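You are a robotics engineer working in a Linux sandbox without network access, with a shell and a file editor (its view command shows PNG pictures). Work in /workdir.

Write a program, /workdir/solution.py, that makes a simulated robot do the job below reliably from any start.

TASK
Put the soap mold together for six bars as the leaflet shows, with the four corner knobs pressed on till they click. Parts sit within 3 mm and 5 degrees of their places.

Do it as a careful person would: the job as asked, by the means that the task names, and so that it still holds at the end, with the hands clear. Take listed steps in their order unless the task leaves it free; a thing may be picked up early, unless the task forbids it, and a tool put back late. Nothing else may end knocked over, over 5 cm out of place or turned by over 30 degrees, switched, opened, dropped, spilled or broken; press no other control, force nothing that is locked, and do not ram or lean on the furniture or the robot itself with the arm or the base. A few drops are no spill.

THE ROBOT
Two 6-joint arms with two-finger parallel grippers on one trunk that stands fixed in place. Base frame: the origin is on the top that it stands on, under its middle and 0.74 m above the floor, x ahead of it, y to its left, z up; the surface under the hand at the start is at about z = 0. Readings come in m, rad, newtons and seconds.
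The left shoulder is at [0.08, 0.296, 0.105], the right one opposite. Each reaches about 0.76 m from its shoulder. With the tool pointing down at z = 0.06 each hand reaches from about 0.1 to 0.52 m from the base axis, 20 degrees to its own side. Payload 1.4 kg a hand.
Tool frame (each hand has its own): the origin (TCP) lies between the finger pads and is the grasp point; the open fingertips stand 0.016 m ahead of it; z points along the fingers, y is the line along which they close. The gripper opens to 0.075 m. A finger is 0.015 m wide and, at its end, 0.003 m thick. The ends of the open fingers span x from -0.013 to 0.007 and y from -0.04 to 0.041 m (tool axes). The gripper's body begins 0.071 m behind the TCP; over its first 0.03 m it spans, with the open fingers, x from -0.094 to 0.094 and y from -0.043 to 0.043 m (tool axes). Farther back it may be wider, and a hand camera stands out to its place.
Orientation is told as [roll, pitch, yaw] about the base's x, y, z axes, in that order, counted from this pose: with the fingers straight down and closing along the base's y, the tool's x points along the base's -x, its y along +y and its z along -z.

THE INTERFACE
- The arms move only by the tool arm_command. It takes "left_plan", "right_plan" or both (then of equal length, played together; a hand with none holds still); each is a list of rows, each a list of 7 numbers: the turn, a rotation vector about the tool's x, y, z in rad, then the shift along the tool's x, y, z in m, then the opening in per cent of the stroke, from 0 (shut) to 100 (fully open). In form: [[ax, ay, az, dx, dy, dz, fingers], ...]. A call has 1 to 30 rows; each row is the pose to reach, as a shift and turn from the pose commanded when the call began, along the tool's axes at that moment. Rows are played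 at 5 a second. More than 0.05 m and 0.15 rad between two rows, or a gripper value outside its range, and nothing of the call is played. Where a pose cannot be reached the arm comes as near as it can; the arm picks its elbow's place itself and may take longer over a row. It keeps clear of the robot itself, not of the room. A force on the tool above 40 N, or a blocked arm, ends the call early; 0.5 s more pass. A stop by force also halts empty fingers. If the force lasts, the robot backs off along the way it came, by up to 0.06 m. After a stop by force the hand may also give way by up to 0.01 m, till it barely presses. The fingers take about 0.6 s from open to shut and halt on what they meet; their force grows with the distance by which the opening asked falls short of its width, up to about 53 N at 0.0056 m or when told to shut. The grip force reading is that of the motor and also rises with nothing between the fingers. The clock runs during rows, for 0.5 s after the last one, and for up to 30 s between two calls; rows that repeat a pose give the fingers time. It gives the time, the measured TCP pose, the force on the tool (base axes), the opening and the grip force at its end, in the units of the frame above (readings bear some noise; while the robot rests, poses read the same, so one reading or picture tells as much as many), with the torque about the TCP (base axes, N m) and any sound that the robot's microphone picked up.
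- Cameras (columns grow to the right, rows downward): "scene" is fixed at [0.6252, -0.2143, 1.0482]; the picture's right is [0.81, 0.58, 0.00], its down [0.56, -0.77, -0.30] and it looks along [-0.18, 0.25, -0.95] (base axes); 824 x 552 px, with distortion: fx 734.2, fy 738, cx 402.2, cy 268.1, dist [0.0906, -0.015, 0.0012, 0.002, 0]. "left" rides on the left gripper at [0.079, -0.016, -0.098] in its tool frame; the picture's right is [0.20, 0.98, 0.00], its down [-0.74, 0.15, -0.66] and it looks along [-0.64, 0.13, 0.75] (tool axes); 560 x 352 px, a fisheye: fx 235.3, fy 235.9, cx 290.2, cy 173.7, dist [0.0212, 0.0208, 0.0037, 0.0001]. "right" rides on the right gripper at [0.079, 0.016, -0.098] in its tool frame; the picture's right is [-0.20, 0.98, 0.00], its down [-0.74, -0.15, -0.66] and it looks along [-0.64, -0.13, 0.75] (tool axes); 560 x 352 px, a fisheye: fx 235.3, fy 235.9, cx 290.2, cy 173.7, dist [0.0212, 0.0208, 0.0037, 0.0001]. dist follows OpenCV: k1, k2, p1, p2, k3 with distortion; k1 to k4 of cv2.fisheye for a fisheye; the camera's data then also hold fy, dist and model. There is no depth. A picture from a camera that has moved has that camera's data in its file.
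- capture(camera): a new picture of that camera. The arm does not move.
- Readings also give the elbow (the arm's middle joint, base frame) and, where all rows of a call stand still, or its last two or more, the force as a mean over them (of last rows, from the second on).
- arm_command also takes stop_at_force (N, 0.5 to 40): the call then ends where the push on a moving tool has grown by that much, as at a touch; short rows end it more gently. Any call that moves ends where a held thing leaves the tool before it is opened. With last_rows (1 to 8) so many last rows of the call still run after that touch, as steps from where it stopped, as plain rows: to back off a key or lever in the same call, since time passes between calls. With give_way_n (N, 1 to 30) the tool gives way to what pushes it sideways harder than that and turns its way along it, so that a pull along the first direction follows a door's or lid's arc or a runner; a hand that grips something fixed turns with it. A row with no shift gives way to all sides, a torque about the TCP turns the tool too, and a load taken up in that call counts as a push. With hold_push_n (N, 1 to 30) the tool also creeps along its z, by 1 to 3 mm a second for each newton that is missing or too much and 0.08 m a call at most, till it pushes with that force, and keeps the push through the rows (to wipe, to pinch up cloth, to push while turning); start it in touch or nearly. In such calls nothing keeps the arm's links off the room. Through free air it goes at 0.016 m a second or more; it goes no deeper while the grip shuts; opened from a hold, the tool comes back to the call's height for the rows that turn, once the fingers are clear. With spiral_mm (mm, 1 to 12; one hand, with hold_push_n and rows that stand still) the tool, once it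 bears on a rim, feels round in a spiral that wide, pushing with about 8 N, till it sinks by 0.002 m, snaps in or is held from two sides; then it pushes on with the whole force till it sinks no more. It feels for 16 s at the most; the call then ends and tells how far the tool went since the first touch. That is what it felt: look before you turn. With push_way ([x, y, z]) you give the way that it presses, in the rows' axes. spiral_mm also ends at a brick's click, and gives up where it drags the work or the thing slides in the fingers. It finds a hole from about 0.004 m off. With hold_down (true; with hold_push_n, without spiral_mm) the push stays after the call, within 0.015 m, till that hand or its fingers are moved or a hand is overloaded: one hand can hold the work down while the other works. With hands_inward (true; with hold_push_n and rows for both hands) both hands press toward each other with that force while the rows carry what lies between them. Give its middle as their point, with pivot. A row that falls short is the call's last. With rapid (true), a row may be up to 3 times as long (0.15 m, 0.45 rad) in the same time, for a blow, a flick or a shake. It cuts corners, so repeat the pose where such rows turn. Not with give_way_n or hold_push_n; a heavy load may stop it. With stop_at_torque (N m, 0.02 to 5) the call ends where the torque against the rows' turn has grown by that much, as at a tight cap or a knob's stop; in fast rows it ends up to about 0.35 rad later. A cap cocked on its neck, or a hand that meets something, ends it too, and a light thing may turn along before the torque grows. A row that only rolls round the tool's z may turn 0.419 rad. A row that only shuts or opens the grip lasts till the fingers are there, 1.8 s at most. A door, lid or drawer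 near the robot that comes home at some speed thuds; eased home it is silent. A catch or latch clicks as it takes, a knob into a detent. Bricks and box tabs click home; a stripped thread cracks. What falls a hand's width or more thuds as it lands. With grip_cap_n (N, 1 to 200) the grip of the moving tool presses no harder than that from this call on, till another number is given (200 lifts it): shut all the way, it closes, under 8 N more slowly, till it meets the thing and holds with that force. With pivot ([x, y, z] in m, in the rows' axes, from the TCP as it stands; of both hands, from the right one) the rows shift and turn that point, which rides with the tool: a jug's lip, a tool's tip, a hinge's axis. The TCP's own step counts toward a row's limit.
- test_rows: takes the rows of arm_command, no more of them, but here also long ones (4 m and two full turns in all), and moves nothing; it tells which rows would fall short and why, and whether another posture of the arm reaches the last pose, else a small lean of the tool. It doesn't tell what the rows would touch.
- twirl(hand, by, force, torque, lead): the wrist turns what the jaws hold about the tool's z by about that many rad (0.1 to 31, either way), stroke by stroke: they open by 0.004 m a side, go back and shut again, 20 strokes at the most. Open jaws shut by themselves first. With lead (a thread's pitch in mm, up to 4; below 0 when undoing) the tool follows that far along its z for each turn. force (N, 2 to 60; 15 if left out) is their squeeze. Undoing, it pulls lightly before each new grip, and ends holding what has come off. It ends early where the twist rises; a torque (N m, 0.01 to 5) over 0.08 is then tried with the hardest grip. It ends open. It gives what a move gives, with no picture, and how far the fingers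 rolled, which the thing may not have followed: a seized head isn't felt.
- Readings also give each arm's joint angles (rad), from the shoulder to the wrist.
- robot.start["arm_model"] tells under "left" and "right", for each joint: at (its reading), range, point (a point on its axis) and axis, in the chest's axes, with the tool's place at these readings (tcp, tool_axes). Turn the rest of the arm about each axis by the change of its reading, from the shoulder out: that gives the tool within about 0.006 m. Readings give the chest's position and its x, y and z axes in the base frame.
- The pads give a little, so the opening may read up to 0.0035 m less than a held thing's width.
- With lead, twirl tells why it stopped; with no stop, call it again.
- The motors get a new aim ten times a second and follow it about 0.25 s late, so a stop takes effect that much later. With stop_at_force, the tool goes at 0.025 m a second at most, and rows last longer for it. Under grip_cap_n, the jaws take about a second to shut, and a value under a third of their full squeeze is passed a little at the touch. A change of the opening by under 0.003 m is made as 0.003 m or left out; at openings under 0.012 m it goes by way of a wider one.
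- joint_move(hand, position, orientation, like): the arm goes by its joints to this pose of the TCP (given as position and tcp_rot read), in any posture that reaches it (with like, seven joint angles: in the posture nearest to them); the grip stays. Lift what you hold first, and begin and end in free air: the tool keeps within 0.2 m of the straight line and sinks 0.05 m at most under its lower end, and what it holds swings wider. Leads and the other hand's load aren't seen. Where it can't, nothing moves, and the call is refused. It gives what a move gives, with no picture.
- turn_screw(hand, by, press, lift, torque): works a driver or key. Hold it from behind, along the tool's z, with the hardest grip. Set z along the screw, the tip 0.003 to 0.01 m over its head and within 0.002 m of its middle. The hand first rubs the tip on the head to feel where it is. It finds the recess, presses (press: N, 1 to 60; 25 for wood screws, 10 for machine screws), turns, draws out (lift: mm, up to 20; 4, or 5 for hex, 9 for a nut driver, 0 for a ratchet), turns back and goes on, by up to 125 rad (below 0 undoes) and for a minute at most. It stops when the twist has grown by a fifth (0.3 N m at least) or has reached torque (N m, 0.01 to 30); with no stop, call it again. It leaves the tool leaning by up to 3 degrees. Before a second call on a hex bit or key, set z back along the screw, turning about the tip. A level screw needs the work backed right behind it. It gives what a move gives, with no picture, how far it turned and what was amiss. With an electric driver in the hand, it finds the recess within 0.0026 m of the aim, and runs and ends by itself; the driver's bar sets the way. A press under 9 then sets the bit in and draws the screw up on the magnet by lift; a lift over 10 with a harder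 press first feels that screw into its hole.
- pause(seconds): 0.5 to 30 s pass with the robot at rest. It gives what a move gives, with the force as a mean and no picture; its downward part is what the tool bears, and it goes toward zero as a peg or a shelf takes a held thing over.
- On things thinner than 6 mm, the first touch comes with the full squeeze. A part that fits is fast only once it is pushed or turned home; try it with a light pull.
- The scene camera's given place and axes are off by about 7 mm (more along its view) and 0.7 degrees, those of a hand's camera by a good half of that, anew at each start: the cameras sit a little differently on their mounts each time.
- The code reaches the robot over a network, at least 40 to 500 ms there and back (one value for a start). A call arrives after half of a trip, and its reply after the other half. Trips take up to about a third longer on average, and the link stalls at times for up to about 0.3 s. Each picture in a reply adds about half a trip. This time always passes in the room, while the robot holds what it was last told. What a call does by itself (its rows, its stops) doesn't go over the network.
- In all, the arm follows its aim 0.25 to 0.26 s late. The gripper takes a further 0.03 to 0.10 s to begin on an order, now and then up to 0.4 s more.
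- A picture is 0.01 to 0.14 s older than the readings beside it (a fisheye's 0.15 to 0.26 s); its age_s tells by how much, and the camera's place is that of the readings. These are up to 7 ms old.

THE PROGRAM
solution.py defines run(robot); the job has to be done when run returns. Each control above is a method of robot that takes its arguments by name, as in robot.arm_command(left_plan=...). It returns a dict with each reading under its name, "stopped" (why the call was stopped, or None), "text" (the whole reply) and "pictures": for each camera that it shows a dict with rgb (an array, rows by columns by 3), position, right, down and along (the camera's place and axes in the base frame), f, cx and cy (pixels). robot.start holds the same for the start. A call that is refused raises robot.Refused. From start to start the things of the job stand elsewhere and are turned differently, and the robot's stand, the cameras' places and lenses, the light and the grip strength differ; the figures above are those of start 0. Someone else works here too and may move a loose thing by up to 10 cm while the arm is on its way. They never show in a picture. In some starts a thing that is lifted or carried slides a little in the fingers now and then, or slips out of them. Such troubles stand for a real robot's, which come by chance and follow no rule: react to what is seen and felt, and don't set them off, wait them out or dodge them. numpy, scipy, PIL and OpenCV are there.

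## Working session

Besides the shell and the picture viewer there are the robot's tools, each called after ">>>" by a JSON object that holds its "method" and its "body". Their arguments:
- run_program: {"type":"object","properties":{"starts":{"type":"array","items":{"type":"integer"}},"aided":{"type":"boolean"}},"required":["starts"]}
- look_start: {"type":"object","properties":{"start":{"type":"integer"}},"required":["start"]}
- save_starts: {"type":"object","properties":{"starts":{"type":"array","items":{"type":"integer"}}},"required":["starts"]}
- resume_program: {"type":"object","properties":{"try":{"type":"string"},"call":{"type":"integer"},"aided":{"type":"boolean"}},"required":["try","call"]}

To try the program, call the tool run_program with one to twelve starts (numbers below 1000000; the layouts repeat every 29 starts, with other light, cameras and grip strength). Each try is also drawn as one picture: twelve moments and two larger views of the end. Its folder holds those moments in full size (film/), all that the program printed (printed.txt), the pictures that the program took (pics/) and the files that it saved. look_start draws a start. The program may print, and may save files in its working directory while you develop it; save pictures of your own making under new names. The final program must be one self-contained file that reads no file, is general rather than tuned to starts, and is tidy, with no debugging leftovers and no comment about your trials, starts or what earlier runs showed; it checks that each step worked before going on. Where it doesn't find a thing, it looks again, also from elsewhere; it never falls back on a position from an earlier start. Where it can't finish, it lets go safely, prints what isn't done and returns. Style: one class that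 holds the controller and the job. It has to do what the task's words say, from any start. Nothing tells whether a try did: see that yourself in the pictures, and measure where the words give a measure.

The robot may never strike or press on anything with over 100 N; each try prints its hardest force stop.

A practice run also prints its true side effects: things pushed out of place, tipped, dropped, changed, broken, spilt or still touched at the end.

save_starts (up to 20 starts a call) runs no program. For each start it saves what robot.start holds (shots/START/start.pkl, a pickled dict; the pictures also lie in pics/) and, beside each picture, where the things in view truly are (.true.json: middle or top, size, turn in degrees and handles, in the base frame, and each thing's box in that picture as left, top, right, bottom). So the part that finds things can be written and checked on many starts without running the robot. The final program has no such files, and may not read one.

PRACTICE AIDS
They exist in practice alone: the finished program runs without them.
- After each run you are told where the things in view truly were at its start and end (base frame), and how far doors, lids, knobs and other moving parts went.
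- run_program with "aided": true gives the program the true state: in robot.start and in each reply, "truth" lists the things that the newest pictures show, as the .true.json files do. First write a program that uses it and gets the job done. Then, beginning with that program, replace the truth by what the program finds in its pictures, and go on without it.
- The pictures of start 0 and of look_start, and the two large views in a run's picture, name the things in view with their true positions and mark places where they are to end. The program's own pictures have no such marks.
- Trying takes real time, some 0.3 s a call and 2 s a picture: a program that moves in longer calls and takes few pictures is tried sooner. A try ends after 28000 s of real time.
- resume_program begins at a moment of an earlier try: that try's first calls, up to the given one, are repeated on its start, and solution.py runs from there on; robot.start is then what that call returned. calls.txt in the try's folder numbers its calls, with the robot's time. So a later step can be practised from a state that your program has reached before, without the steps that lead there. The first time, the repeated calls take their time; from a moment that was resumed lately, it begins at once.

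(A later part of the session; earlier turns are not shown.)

```bash
cd /workdir; ls; wc -l src/*; cat dev/build.sh; cat dev/ed.py; cat src/a_head.py
```

```text
__pycache__
dev
pics
runs
shots
solution.py
src
start0
   571 src/a_head.py
   474 src/b_see.py
   348 src/c_move.py
   772 src/d_job.py
     4 src/e_tail.py
  2169 total
#!/bin/bash
cd /workdir
if [ "$1" = final ]; then cat src/[a-e]_*.py | grep -v -E '^ *(if .*: )?log\(|self\.mishap_hook\(\)' > solution.py; else cat src/[a-e]_*.py dev/hook.py $1 > solution.py; fi
python3 -m py_compile solution.py && wc -l solution.py
def sub(f, a, b):
    s=open(f).read(); assert s.count(a)==1,(f,a,s.count(a)); open(f,'w').write(s.replace(a,b))
def between(f, a, b, new):
    s=open(f).read(); i=s.index(a); j=s.index(b,i); open(f,'w').write(s[:i]+new+s[j:])
A,B,C,D=['/workdir/src/'+x for x in ('a_head.py','b_see.py','c_move.py','d_job.py')]
"""Puts the six-bar soap mold together: long walls, short walls, long divider, cross dividers, corner knobs.

Everything the cameras see is matched edge by edge against a model of the parts. One Kalman filter holds the poses
of the things together with the errors of the arms and cameras, so each look also calibrates the arm that took it.
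"""
from itertools import product
from types import SimpleNamespace as Data

import cv2
import numpy as np
from numpy.linalg import inv, norm
from scipy.spatial.transform import Rotation

MM, DEG = 1e-3, np.pi / 180
X, Y, Z = 0, 1, 2
EYE = np.eye(4)
SIGNS = (-1, 1)


def mesh(*ranges):
    """All combinations of the values, one a row."""
    return np.array(list(product(*ranges)), float)


def piecewise(function, rows, size=400):
    """Applies a function to many rows a few at a time, which spares memory."""
    return np.concatenate([function(rows[first:first + size]) for first in range(0, max(len(rows), 1), size)])


# ---------------------------------------------------------------- poses (all of these also take stacks of poses)

def shift(x=0., y=0., z=0.):
    place = np.stack(np.broadcast_arrays(x, y, z), -1)
    pose = np.tile(EYE, place.shape[:-1] + (1, 1))
    pose[..., :3, 3] = place
    return pose


def spin(axis, angle):
    pose = np.tile(EYE, np.shape(angle) + (1, 1))
    i, j = (axis + 1) % 3, (axis + 2) % 3
    pose[..., i, i] = pose[..., j, j] = np.cos(angle)
    pose[..., j, i] = np.sin(angle)
    pose[..., i, j] = -pose[..., j, i]
    return pose


def planar(x, y, yaw, z=0.):
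    return shift(x, y, z) @ spin(Z, yaw)


def from_vector(vector):
    """The pose that a rotation vector followed by a position stands for."""
    pose = shift(*np.moveaxis(vector[..., 3:], -1, 0))
    pose[..., :3, :3] = Rotation.from_rotvec(vector[..., :3]).as_matrix()
    return pose


def to_vector(pose):
    return np.concatenate([Rotation.from_matrix(pose[..., :3, :3]).as_rotvec(), pose[..., :3, 3]], -1)


def carry(pose, points):
    return points @ pose[..., :3, :3].swapaxes(-1, -2) + pose[..., None, :3, 3]


def yaw_of(pose):
    return np.arctan2(pose[..., 1, 0], pose[..., 0, 0])


def level(pose):
    return planar(*pose[:2, 3], yaw_of(pose))


def wrap(angle, period=2 * np.pi):
    return (angle + period / 2) % period - period / 2


def between(start, end, share):
    """Poses on the straight way from start to end."""
    return start @ from_vector(np.multiply.outer(share, to_vector(inv(start) @ end)))


def spread(turn, move):
    """Standard deviations of a pose, from degrees about and millimetres along its axes."""
    return np.r_[np.broadcast_to(turn, 3) * DEG, np.broadcast_to(move, 3) * MM]


# ---------------------------------------------------------------- the arms

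SIDE, OTHER = {'left': 1, 'right': -1}, {'left': 'right', 'right': 'left'}
FEET = np.array([(0.06, 0.3, 0), (0.06, -0.3, 0), (0, 0, 0)])
BODY = [(FEET[2] + [0.015, 0, 0], FEET[2] + [-0.13, 0, 0.6], 0.048)] + [rod for foot in FEET[:2] for rod in (
    (foot, foot + [0, 0, 0.106], 0.068), (foot + [0, -0.073, 0.031], foot + [0, 0.073, 0.031], 0.05))]
DOWN = np.diag([-1., 1., -1., 1.])
AXES = [Z, Y, Y, Y, X, Z]
LINKS = [shift(0.02), shift(z=0.264), shift(-0.06, 0, 0.245), shift(z=0.074), shift(z=0.0353), shift(0.044, 0, 0.131)]
LOWEST = np.array([-2.57, -1.53, 0.33, -1.53, -1.53, -2.05])
HIGHEST = np.array([2.57, 2.05, 3.05, 1.53, 1.53, 2.05])
STIFFNESS = np.array([80, 80, 80, 10, 10, 10])


def root_of(hand):
    return np.array([0.06, 0.3 * SIDE[hand], 0.105])


def pointing(yaw, tilt):
    """The tool turned to a heading and tipped that far forward from straight down."""
    return spin(Z, yaw) @ spin(Y, -np.asarray(tilt)) @ DOWN


def arm_frames(hand, joints):
    """The frames of the six joints and of the tool."""
    pose, frames = shift(*root_of(hand)), []
    for index, (axis, link) in enumerate(zip(AXES, LINKS)):
        frames.append(pose @ spin(axis, joints[..., index]))
        pose = frames[-1] @ link
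    return np.stack(frames + [pose], -3)


def joints_for(hand, pose):
    """Elbow-up joint angles for a tool pose; out of reach, those of the stretched arm."""
    wrist = pose[..., :3, 3] - 0.1663 * pose[..., :3, Z] - 0.044 * pose[..., :3, X] - root_of(hand)
    heading = np.arctan2(wrist[..., Y], wrist[..., X])
    turn = spin(Z, -heading) @ pose
    pitch = np.arctan2(turn[..., 0, 2], turn[..., 2, 2]) % (2 * np.pi)
    out = np.hypot(wrist[..., X], wrist[..., Y]) - 0.02 - 0.074 * np.sin(pitch)
    up = wrist[..., Z] - 0.074 * np.cos(pitch)
    upper, fore = 0.264, np.hypot(0.245, 0.06)
    bend = np.arccos(np.clip((out ** 2 + up ** 2 - upper ** 2 - fore ** 2) / (2 * upper * fore), -1, 1))
    shoulder = np.arctan2(out, up) - np.arctan2(fore * np.sin(bend), upper + fore * np.cos(bend))
    elbow = bend + np.arctan2(0.06, 0.245)
    return np.stack([heading, shoulder, elbow, pitch - shoulder - elbow, -np.arcsin(np.clip(turn[..., 1, 2], -1, 1)),
                     np.arctan2(turn[..., 1, 0], turn[..., 1, 1])], -1)


def windup(hand, joints, point, force):
    """How far the soft joints have to be commanded beyond their place to push with a force at a point."""
    links = arm_frames(hand, joints)
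    return np.cross(links[range(6), :3, AXES], point - links[:6, :3, 3]) @ force / STIFFNESS


def slack(joints):
    """How far the tightest joint is from its limit; the elbow counts half, as it straightens fast."""
    return np.minimum((joints - LOWEST) * [1, 1, 0.5, 1, 1, 1], HIGHEST - joints).min(-1)


def gripper_boxes(gap):
    """The fingers, slice by slice, and the gripper's body, in the tool frame."""
    slices = ((16, 6, -6, 3), (6, -6, -16, 6), (-6, -18, -26, 11), (-18, -30, -36, 17), (-30, -44, -48, 24),
              (-44, -60, -54, 25))
    fingers = [(far, 8, side * gap / MM / 2, side * (gap / MM / 2 + thick), back, front)
               for front, back, far, thick in slices for side in SIGNS]
    return as_boxes(fingers + [(-94, 7, -45, 45, -100, -60)])


def arm_balls(hand, joints, gap):
    """Balls that cover an arm: their middles and radii, the fingers' first."""
    fingers = [(x, side * (gap / MM / 2 + y), z, radius) for side in SIGNS for x, y, z, radius in
               ((-5, 1.5, 13, 3.7), (5, 1.5, 13, 3.7), (-5, 2, 3, 5), (3, 2, 3, 5), (-12, 4, -10, 7), (1, 4, -10, 7),
                (-22, 7, -24, 10), (-2, 7, -24, 10), (-34, 12, -44, 15), (-8, 12, -44, 15))]
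    body = [(x, y, -84, 28) for x in (-72, -20) for y in (-24, 24)]
    camera = [(81, -16 * SIDE[hand], -101, 22), (45, -10 * SIDE[hand], -105, 14), (-44, 0, -128, 40)]
    links = {6: fingers + body + camera, 4: [(0, 0, 0, 42)], 3: [(0, 0, 0, 42)],
             2: [(0, 0, 0, 50), (-55, 0, 60, 42), (-60, 0, 120, 36), (-60, 0, 180, 36)],
             1: [(0, 0, 130, 42), (0, 0, 195, 42)]}
    frames = arm_frames(hand, joints)
    middles = [carry(frames[..., link, :, :], np.array(balls)[:, :3] * MM) for link, balls in links.items()]
    return np.concatenate(middles, -2), np.array([ball[3] for balls in links.values() for ball in balls]) * MM


# ---------------------------------------------------------------- shapes (dimensions in millimetres)

def as_boxes(rows):
    """Rows of (x, x, y, y, z, z) as pairs of lowest and highest corners in metres."""
    return np.sort(np.array(rows, float).reshape(-1, 3, 2), 2).swapaxes(1, 2) * MM


def along_lines(lines, step=MM):
    """Points along line segments, with the step from each to the next."""
    points, steps = [], []
    for start, end in lines:
        count = max(1, round(norm(end - start) / step))
        points.append(start + np.outer((np.arange(count) + 0.5) / count, end - start))
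        steps.append(np.tile((end - start) / count, (count, 1)))
    return np.concatenate(points), np.concatenate(steps)


def solid(rows, plain=()):
    """A union of boxes with points on its edges. The plain boxes only hide and obstruct."""
    boxes, unit, lines = as_boxes(rows), np.eye(3, dtype=bool), []
    for (low, high), axis in product(boxes, range(3)):
        for pick in product((False, True), repeat=2):
            start = np.where(np.insert(pick, axis, False), high, low)
            lines.append((start, np.where(unit[axis], high, start)))
    points, steps = along_lines(lines)
    across = np.roll(steps > 0, 1, 1), np.roll(steps > 0, 2, 1)
    filled = 0
    for a, b in product(SIGNS, SIGNS):
        probe = (points + 0.1 * MM * (a * across[0] + b * across[1]))[:, None]
        filled = filled + ((probe > boxes[:, 0]) & (probe < boxes[:, 1])).all(2).any(1)
    edge = filled % 2 == 1
    return Data(points=points[edge], steps=steps[edge], boxes=as_boxes(list(rows) + list(plain)), kind='solid')


def wireframe(lines, rows=()):
    points, steps = along_lines(np.array(lines, float).reshape(-1, 2, 3) * MM)
    return Data(points=points, steps=steps, boxes=as_boxes(rows), kind='wire')


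def plate(thickness, *bands):
    """An upright plate along x, standing on z = 0, from bands (x, x, z, z) that are mirrored about its middle."""
    shape = solid([(side * x0, side * x1, -thickness / 2, thickness / 2, z0, z1)
                   for x0, x1, z0, z1 in bands for side in SIGNS])
    shape.half = shape.boxes[..., X].max()
    shape.thickness, shape.inside = thickness * MM, mesh(np.linspace(-0.8, 0.8, 25) * shape.half, [0], range(5, 46, 5))
    shape.inside[:, Z] *= MM
    return shape


def base_shape():
    rows, pins = [(-110, 110, -76, 76, 3, 22)], []
    fins = [(3.9 * side, 7.1 * side) for side in SIGNS]
    post = [(-6, 10, -6, 10)] + [(-14, -6, *fin) for fin in fins] + [(*fin, -14, -6) for fin in fins]
    for a, b in product(SIGNS, SIGNS):
        rows += [(a * (90 + x0), a * (90 + x1), b * (56 + y0), b * (56 + y1), 22, 72.5) for x0, x1, y0, y1 in post]
        pins.append((a * 87, a * 93, b * 53, b * 59, 72.5, 83))
    return solid(rows, pins)


def leaflet_shape():
    """The leaflet's easel: the outline of its printed face, and steps that enclose it."""
    corners = [(-210, -90, 3), (210, -90, 3), (210, 55, 262), (-210, 55, 262)]
    steps = [(-210, 210, -97 + 147 * z / 265, 97, z, z + 26.5) for z in np.arange(10) * 26.5]
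    return wireframe([corners[i - 1] + corners[i] for i in range(4)], steps)


def finger_shape(hand):
    """The outline of the open fingers as their own camera sees it."""
    lines = np.array([(-0.3, 37, 15.4, -51.3, 39.2, -48.8), (7.6, 40.8, 9, 7.3, 45.4, -15.2),
                      (7.8, 45.4, -15.4, 7.7, 61.5, -53.9), (-1.9, -34.5, 11.6, -42.1, -36.4, -34.4),
                      (8.8, -37.8, 7.9, 8.1, -42.2, -12.6), (8.8, -41, -12.6, 8.6, -55.4, -46.6),
                      (7.4, -57.9, -47, 7.8, -57.9, -67.1), (6.5, -14.1, -63.7, 5.7, -2.7, -63.5),
                      (-0.9, 0.6, -70.2, -0.9, 28.7, -70.2), (9.7, 36.7, 9.1, 9.6, 39.3, 9.5),
                      (9.3, -37.6, 9.7, 8.9, -34.5, 10.3)])
    return wireframe(lines * np.tile([1, -SIDE[hand], 1], 2))


FLOOR, POST_TOP, PIN_TOP, BOARD_TOP = 22 * MM, 72.5 * MM, 83 * MM, 10 * MM
KNOB_RADIUS, KNOB_HALF = 14.5 * MM, 8.5 * MM
WIDTH, MIDDLE = 50 * MM, shift(z=25 * MM)
POSTS = np.array([(a * 90 * MM, b * 56 * MM, POST_TOP) for a, b in product(SIGNS, SIGNS)])
KNOB = Data(boxes=as_boxes([(-13.5, 13.5, -7, 7, -8.5, 8.5), (-7, 7, -13.5, 13.5, -8.5, 8.5),
                            (-11, 11, -11, 11, -8.5, 8.5)]), kind='knob', thickness=2 * KNOB_RADIUS)
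KNOBS = [f'knob {index}' for index in range(4)]
PLATES = {
    'long wall': plate(6, (0, 83, 0, 35.7), (0, 26.35, 35.7, 50), (31.65, 83, 35.7, 50)),
    'short wall': plate(6, (0, 49, 0, 35.7), (2.65, 49, 35.7, 50)),
    'long divider': plate(4, (0, 86.3, 0, 24.6), (0, 26.4, 24.6, 50), (31.6, 86.3, 24.6, 50), (86.3, 93, 36.3, 50)),
    'cross divider': plate(4, (2.65, 52.15, 0, 25.8), (0, 52.15, 25.8, 50), (52.15, 59, 36.3, 50), (0, 16.8, 50, 70))}
STANDS = {
    'long board': [(kind, planar(0, y * MM, 0, BOARD_TOP)) for kind, y in
                   (('long wall', -65), ('long wall', 5), ('long divider', 75))],
    'short board': [(kind, planar(x * MM, 45 * MM, 90 * DEG, BOARD_TOP)) for kind, x in
                    (('short wall', -72), ('short wall', -20), ('cross divider', 32), ('cross divider', 84))]}
SEATS = {
    'long wall': [planar(0, side * 56 * MM, 0, FLOOR) for side in SIGNS],
    'short wall': [planar(side * 90 * MM, 0, 90 * DEG, FLOOR) for side in SIGNS],
    'long divider': [planar(0, 0, 0, FLOOR)],
    'cross divider': [planar(side * 29 * MM, 0, 90 * DEG, FLOOR) for side in SIGNS],
    'knob': [shift(*post + [0, 0, KNOB_HALF]) for post in POSTS]}


def clips_of(part):
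    """The board that a plate comes on, and its pose there."""
    board = 'long board' if part.startswith('long') else 'short board'
    return board, STANDS[board][int(part[-1])][1]


def board_shape(name):
    """A parts board with the clips that its plates stand in."""
    rows = [(-115, 115, -120, 120, 0, 10)]
    for (kind, stand), a, b in product(STANDS[name], SIGNS, SIGNS):
        half = PLATES[kind].thickness / MM / 2
        clip = np.array([(a * 27.4, b * (half + 1.4), 0), (a * 42.6, b * (half + 7.2), 14)])
        rows.append((carry(stand, clip * MM) / MM).T.round(3).ravel())
    return solid(rows)


def knob_outline(eye):
    """Points on the edges of a knob that is seen from the eye, with their steps."""
    angles = np.linspace(0, 2 * np.pi, 90, endpoint=False)
    outward = np.c_[np.cos(angles), np.sin(angles), 0 * angles]
    radius, half = KNOB_RADIUS - 0.3 * MM, KNOB_HALF - 0.4 * MM  # its rims are rounded
    near = outward @ eye > radius
    points, steps = [], []
    for side in SIGNS:
        rim = outward[near | (side * eye[Z] > half)]
        points.append(radius * rim + [0, 0, side * half])
        steps.append(np.cross([0, 0, MM], rim))
    for flank in radius * outward[near != np.roll(near, 1)]:
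        more = along_lines([(flank - [0, 0, half], flank + [0, 0, half])])
        points.append(more[0])
        steps.append(more[1])
    return np.concatenate(points), np.concatenate(steps)


def knob_height(tilt):
    """How high a knob's middle is over what it rests on."""
    return KNOB_RADIUS * abs(np.sin(tilt)) + KNOB_HALF * abs(np.cos(tilt))


def hidden(points, eye, boxes, skin=0.2 * MM):
    """Which of the points the boxes hide from the eye."""
    def crossed(ends, boxes):
        ray = (eye - ends)[:, None] + 1e-12
        a, b = (boxes[:, 0] + skin - ends[:, None]) / ray, (boxes[:, 1] - skin - ends[:, None]) / ray
        enter, leave = np.minimum(a, b).max(2), np.maximum(a, b).min(2)
        return ((enter < leave) & (leave > 0) & (enter < 1)).any(1)

    suspect = crossed(points, np.array([[boxes[:, 0].min(0), boxes[:, 1].max(0)]]))
    suspect[suspect] = crossed(points[suspect], boxes)
    return suspect


def distance_to(boxes, points):
    """Signed distance from each point to the nearest box."""
    beyond = np.maximum(boxes[:, 0] - points[..., None, :], points[..., None, :] - boxes[:, 1])
    return (norm(np.maximum(beyond, 0), axis=-1) + np.minimum(beyond.max(-1), 0)).min(-1)


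def distance_to_rod(points, start, end):
    share = np.clip((points - start) @ (end - start) / norm(end - start) ** 2, 0, 1)
    return norm(points - start - share[..., None] * (end - start), axis=-1)


# ---------------------------------------------------------------- pictures

def camera_pose(shot):
    pose = shift(*shot['position'])
    pose[:3, :3] = Rotation.from_matrix(np.c_[shot['right'], shot['down'], shot['along']]).as_matrix()
    return pose


def develop(camera, shot):
    """A picture with its lens data and a smoothed copy in which dark and bright edges weigh more alike."""
    rgb = np.asarray(shot['rgb'], np.float32)
    return Data(camera=camera, lens=shot, rgb=rgb, size=np.array(rgb.shape[1::-1]), wanted=True, gaps=None, odds={},
                smooth=cv2.GaussianBlur(rgb, (0, 0), 0.7))


def project(picture, points):
    """Pixels of points that are given in the camera's frame."""
    lens = picture.lens
    k = lens['dist']
    x, y, z = np.moveaxis(points, -1, 0)
    if lens['model'] == 'fisheye':
        radius = np.hypot(x, y) + 1e-9
        angle = np.arctan2(radius, z)
        square = np.minimum(angle * angle, 2.5)
        scale = angle * (1 + square * (k[0] + square * (k[1] + square * (k[2] + square * k[3])))) / radius
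        u, v = x * scale, y * scale
    else:
        x, y = x / np.maximum(z, 1e-3), y / np.maximum(z, 1e-3)
        square = np.minimum(x * x + y * y, 1.5)
        scale = 1 + square * (k[0] + square * (k[1] + square * k[4]))
        u = x * scale + 2 * k[2] * x * y + k[3] * (square + 2 * x * x)
        v = y * scale + k[2] * (square + 2 * y * y) + 2 * k[3] * x * y
    return np.stack([lens['f'] * u + lens['cx'], lens['fy'] * v + lens['cy']], -1)


def in_view(picture, pixels):
    inside = ((pixels > 2) & (pixels < picture.size - 3)).all(-1)
    if picture.lens['model'] == 'fisheye':
        inside &= norm(pixels - [picture.lens['cx'], picture.lens['cy']], axis=-1) < 1.15 * picture.lens['f']
    return inside


def sample(image, pixels, how=cv2.INTER_LINEAR):
    return cv2.remap(image, pixels.astype(np.float32), None, how, borderMode=cv2.BORDER_REPLICATE)


def nearest_edges(picture, pixels, normals, reach):
    """For each pixel, how far along its normal the best edge lies, and how clear that edge is (0 to 1)."""
    offsets = np.arange(-reach - 1, reach + 1.01, 0.5)
    line = pixels[:, None] + offsets[:, None] * normals[:, None]
    tangent = normals[:, None, ::-1] * [1, -1]
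    profile = sum(sample(picture.smooth, line + side * tangent, cv2.INTER_CUBIC) for side in (-1, 0, 1)) / 3
    slope = np.sqrt(((profile[:, 2:] - profile[:, :-2]) ** 2).mean(2))
    before, peak, after, offsets = slope[:, :-2], slope[:, 1:-1], slope[:, 2:], offsets[2:-2]
    merit = np.where((peak > before) & (peak >= after), np.sqrt(peak), 0) * np.exp(-(offsets / reach) ** 2 / 0.72)
    best = np.arange(len(pixels)), merit.argmax(1)
    fine = 0.25 * (before - after)[best] / np.minimum((before - 2 * peak + after)[best], -1e-6)
    clear = np.clip((peak[best] - 1) / 5, 0, 1) * (merit[best] > 0)
    return offsets[best[1]] + np.clip(fine, -0.5, 0.5), clear


def edge_gaps(picture):
    """For eight directions of the normal, each pixel's distance to the next wanted edge of about that direction."""
    if picture.gaps is None:
        image = cv2.GaussianBlur(picture.smooth, (0, 0), 0.8)
        dx, dy = cv2.Sobel(image, -1, 1, 0), cv2.Sobel(image, -1, 0, 1)
        edges = (cv2.Canny(dx.astype(np.int16), dy.astype(np.int16), 14, 32, L2gradient=True) > 0) & picture.wanted
        angle = np.arctan2(2 * (dx * dy).sum(2), (dx * dx - dy * dy).sum(2)) / 2
        picture.gaps = np.stack([
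            cv2.distanceTransform(np.uint8(~edges | (abs(wrap(angle - k * np.pi / 8, np.pi)) > 0.36)), cv2.DIST_L2, 3)
            for k in range(8)])
    return picture.gaps


def edge_odds(picture, blur, pixels, normals):
    """How much nearer than usual some pixels are to an edge that has about their normal."""
    if blur not in picture.odds:
        near = np.exp(-0.5 * (np.minimum(edge_gaps(picture), 50) / blur) ** 2)
        picture.odds[blur] = np.float16(near - 0.7 * np.stack([cv2.blur(layer, (41, 41)) for layer in near]))
    sector = np.int32(np.round(np.arctan2(normals[..., 1], normals[..., 0]) * 8 / np.pi)) % 8
    column, row = np.moveaxis(np.int32(np.clip(pixels + 0.5, 0, picture.size - 1)), -1, 0)
    return np.float32(picture.odds[blur][sector, row, column]) * in_view(picture, pixels)


def changed(picture, before):
    """Where a picture differs from an earlier one of the same view."""
    change = cv2.GaussianBlur(abs(picture.smooth - before.smooth).max(2), (0, 0), 1.5)
    return change > 2 * np.median(change) + 5


def plate_support(picture, shape, views, blur):
    """How well a picture's edges bear out the outline of a plate's face, for many poses of it before the camera."""
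    face, views = np.flatnonzero(shape.points[:, Y] > 0.499 * shape.thickness)[::5], np.float32(views)
    pixels, ahead = (project(picture, carry(views, np.float32(shape.points[face] + step)))
                     for step in (0, shape.steps[face]))
    normals = (ahead - pixels)[..., ::-1] * [-1, 1]
    lengths = norm(normals, axis=-1) + 1e-9
    facing = abs((views[:, :3, Y] * views[:, :3, 3]).sum(1)) / norm(views[:, :3, 3], axis=1)
    return (edge_odds(picture, blur, pixels, normals) * lengths).mean(1) / lengths.max(1) * np.minimum(0.7 + facing, 1)


def colour_cues(rgb, table):
    """How much each pixel looks like the boards' wood, the walls' green, white plastic or print, and how dark."""
    red, green, blue = np.moveaxis(np.float32(rgb / table), -1, 0) + 0.05
    grey = np.minimum(green, 1.15 * blue)
    paper = cv2.morphologyEx(grey, cv2.MORPH_CLOSE, np.ones((9, 9)))
    return {'wood': np.clip(np.minimum(red - blue, 4 * (red - green) + 0.2) / red / 0.4, 0, 1),
            'green': np.clip((green - np.maximum(red, blue)) / green / 0.12, 0, 1),
            'white': np.clip(np.log(np.minimum(red, grey)), -0.1, 0.5),
            'print': np.clip((paper - grey) / paper / 0.15 - 0.3, 0, 1) * np.clip((paper - 0.95) / 0.15, 0, 1),
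            'dark': -np.log(np.maximum(red, np.maximum(green, blue)))}


def rim_pattern(cue, height, half_x, half_y, width=0.015):
    """Patches (cue, height, x, y, half sizes, weight) that favour a rectangle which has the cue and ends there."""
    return [patch for side, out in product(SIGNS, SIGNS) for patch in (
        (cue, height, side * (half_x + out * width / 2), 0, width / 2, half_y, -out / 4),
        (cue, height, 0, side * (half_y + out * width / 2), half_x, width / 2, -out / 4))]


def board_pattern(name):
    walls = [(stand[:2, 3], abs(stand[:2, X]) * PLATES[kind].half + 0.006) for kind, stand in STANDS[name]
             if 'wall' in kind]
    return rim_pattern('wood', BOARD_TOP, 0.115, 0.12) + [('green', 0.045, *at, *half, 0.3) for at, half in walls]


PATTERNS = {
    'base': rim_pattern('white', FLOOR, 0.11, 0.076) + [('print', FLOOR, 0, 0, 0.12, 0.09, -0.5)],
    'long board': board_pattern('long board'),
    'short board': board_pattern('short board'),
    'leaflet': [('white', 0, 0, -0.09 - out * 0.01, 0.21, 0.01, -out) for out in SIGNS]
    + [('print', 0, 0, -0.135, 0.21, 0.04, -3)]
    + [patch for z in (0.03, 0.06, 0.09, 0.15, 0.2) for patch in (
        ('print', z, 0, 0.555 * z - 0.097, 0.2, 0.016, 1), ('print', z, -0.24, 0.555 * z - 0.097, 0.025, 0.016, -0.2),
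        ('print', z, 0.24, 0.555 * z - 0.097, 0.025, 0.016, -0.2))]}
SHAPES = {'base': base_shape(), 'long board': board_shape('long board'), 'short board': board_shape('short board'),
          'leaflet': leaflet_shape()}
PLAY, TOOL_PLAY = np.full(6, 0.3 * DEG), spread(0.1, 0.8)
IN_CLIPS = spread((1.5, 0.1, 0.5), (1.5, 0.6, 0.1))
GRIPPED = spread((0.8, 0.4, 0.8), (0.8, 1, 0.8))
SLIPPED, SLID = spread((2, 5, 2), (4, 1, 4)), spread((1, 12, 1), (12, 0.5, 15))
IN_HAND, CREEP = spread((0.2, 0.05, 0.2), 0.2), spread((0, 0, 0.1), (0.2, 0.2, 0))
GOOD_FIT = 0.45

# ---------------------------------------------------------------- grips

TILTS = np.arange(25, 56, 5) * DEG
GRIP_AT = {'long wall': -0.048, 'short wall': -0.016, 'long divider': -0.05, 'cross divider': -0.03}
EDGE_AT = {'long wall': (0.012, 0.068), 'short wall': (0.026, 0.037), 'long divider': (0.012, 0.07),
           'cross divider': (0.041,)}
HALF_TURNS = spin(Z, np.array([0, np.pi]))
HOVER = 0.075
COMFORT = 0.2
PRESS_TILTS = np.arange(10, 36, 5) * DEG
KNOB_TILTS = np.arange(-35, 46, 5) * DEG
ANY_TILTS = np.arange(-130, 131, 10) * DEG
HEADINGS = np.arange(0, 360, 15) * DEG
KNOB_GAP, TIGHT_GAP, EDGE_GAP, FACE_GAP = 0.046, 0.037, 0.066, 0.026
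SPARE = 0.026
LEAN = 11 * DEG
FETCH_ZONE = as_boxes([(-115, 190, -110, 110, 0, 10), (-115, 115, -120, 120, 0, 10)])
SHELF = 0.6
FOLDED, PEERING = (-0.55, 1.4, 1.35, 0, 0), (-0.3, 1.76, 1.41, 0, 0)


def plate_grips(kind):
    """Tool poses in a plate's frame, by end and tilt. From there the hand camera sees along the plate."""
    return HALF_TURNS[:, None] @ shift(GRIP_AT[kind], 0, 0.042) @ pointing(0, TILTS)


def loose_grips(kind):
    """All tool poses in a plate's frame that may pick it up: by its faces from top or foot, or by its long edges."""
    shape = PLATES[kind]
    places = [side * x for x in EDGE_AT[kind] + (GRIP_AT[kind],) for side in SIGNS]
    x, roll, tilt = mesh(places, np.arange(4) * np.pi / 2, np.arange(-35, 56, 10) * DEG).T
    by_faces = abs(np.cos(roll)) > 0.5
    depth = np.where(by_faces, 17 * MM, -shape.thickness / 2 - 2 * MM)
    tips = shift(4 * MM * np.sign(-tilt), 0, -16 * MM) * ~by_faces[:, None, None] + EYE * by_faces[:, None, None]
    grips = MIDDLE @ spin(X, roll) @ shift(x, 0, depth) @ pointing(0, tilt) @ tips
    return np.concatenate(HALF_TURNS[:, None] @ grips)


def by_edges(grip):
    """Whether the fingers close on a plate's edges."""
    return abs(grip[..., Z, Y]) > 0.7


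def well_held(kind, grips):
    """Whether tool poses in a plate's frame are near enough to the usual grips to put it into the mold."""
    off = inv(plate_grips(kind).reshape(-1, 4, 4)) @ grips[..., None, :, :]
    aligned = (off[..., Z, Z] > np.cos(8 * DEG)) & (off[..., X, X] > 0)
    return (aligned & (norm(off[..., :3, 3], axis=-1) < 0.014)).any(-1)


def heading_to(hand, places):
    away = places - root_of(hand)
    return np.arctan2(away[..., Y], away[..., X])


def pinching(places, headings, tilts, depth=3 * MM):
    """Tool poses that have the middle of a knob that deep between the fingertips."""
    return shift(*np.moveaxis(places, -1, 0)) @ pointing(headings, tilts) @ shift(-2 * MM, 0, depth - 16 * MM)


def backed(tools, distance):
    """Tool poses drawn back by about a distance, half along the fingers and half upward in their plane."""
    return tools @ shift(distance / 2 * tools[..., Z, X], 0, distance / 2 * (tools[..., Z, Z] - 1))


def rim_of(name):
    """Points round the foot of the base or of a board."""
    low, high = SHAPES[name].boxes[0]
    corners = np.array([(low[X], low[Y]), (high[X], low[Y]), (high[X], high[Y]), (low[X], high[Y])])
    corners = np.c_[corners, np.full(4, 0.008)]
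    return np.r_[corners, along_lines(zip(corners, np.roll(corners, 1, 0)), 0.025)[0]]


def pushed(board, length, turn, steps=8):
    """Where a board slides, step by step, when it is pushed at its back and steered round by a turn at first."""
    poses, step = [board], length / steps
    for turned in np.diff(np.clip(turn, *np.outer(SIGNS, 6 * step * np.arange(steps + 1)))):
        poses.append(poses[-1] @ planar(step, step * turned / 2, turned))
    return np.array(poses)


def towed(base, post, moves, swing=1.1, steps=8):
    """Where the base slides, step by step, while a post is moved straight: by (x, y, sense of the grip's twist)."""
    grip, yaw, poses = carry(base, post[None])[:, :2], np.full(len(moves), yaw_of(base)), []
    step = moves[:, :2] / steps
    for _ in range(steps):
        lever = spin(Z, yaw)[:, :2, :2] @ post[:2]
        trail = (lever[:, X] * step[:, Y] - lever[:, Y] * step[:, X]) / (0.13 ** 2 + post[:2] @ post[:2])
        yaw, grip = yaw + swing * (trail + 1.4 * moves[:, 2] * norm(step, axis=1)), grip + step
        poses.append(planar(*grip.T, yaw) @ shift(-post[X], -post[Y]))
    return np.stack(poses, 1)
```

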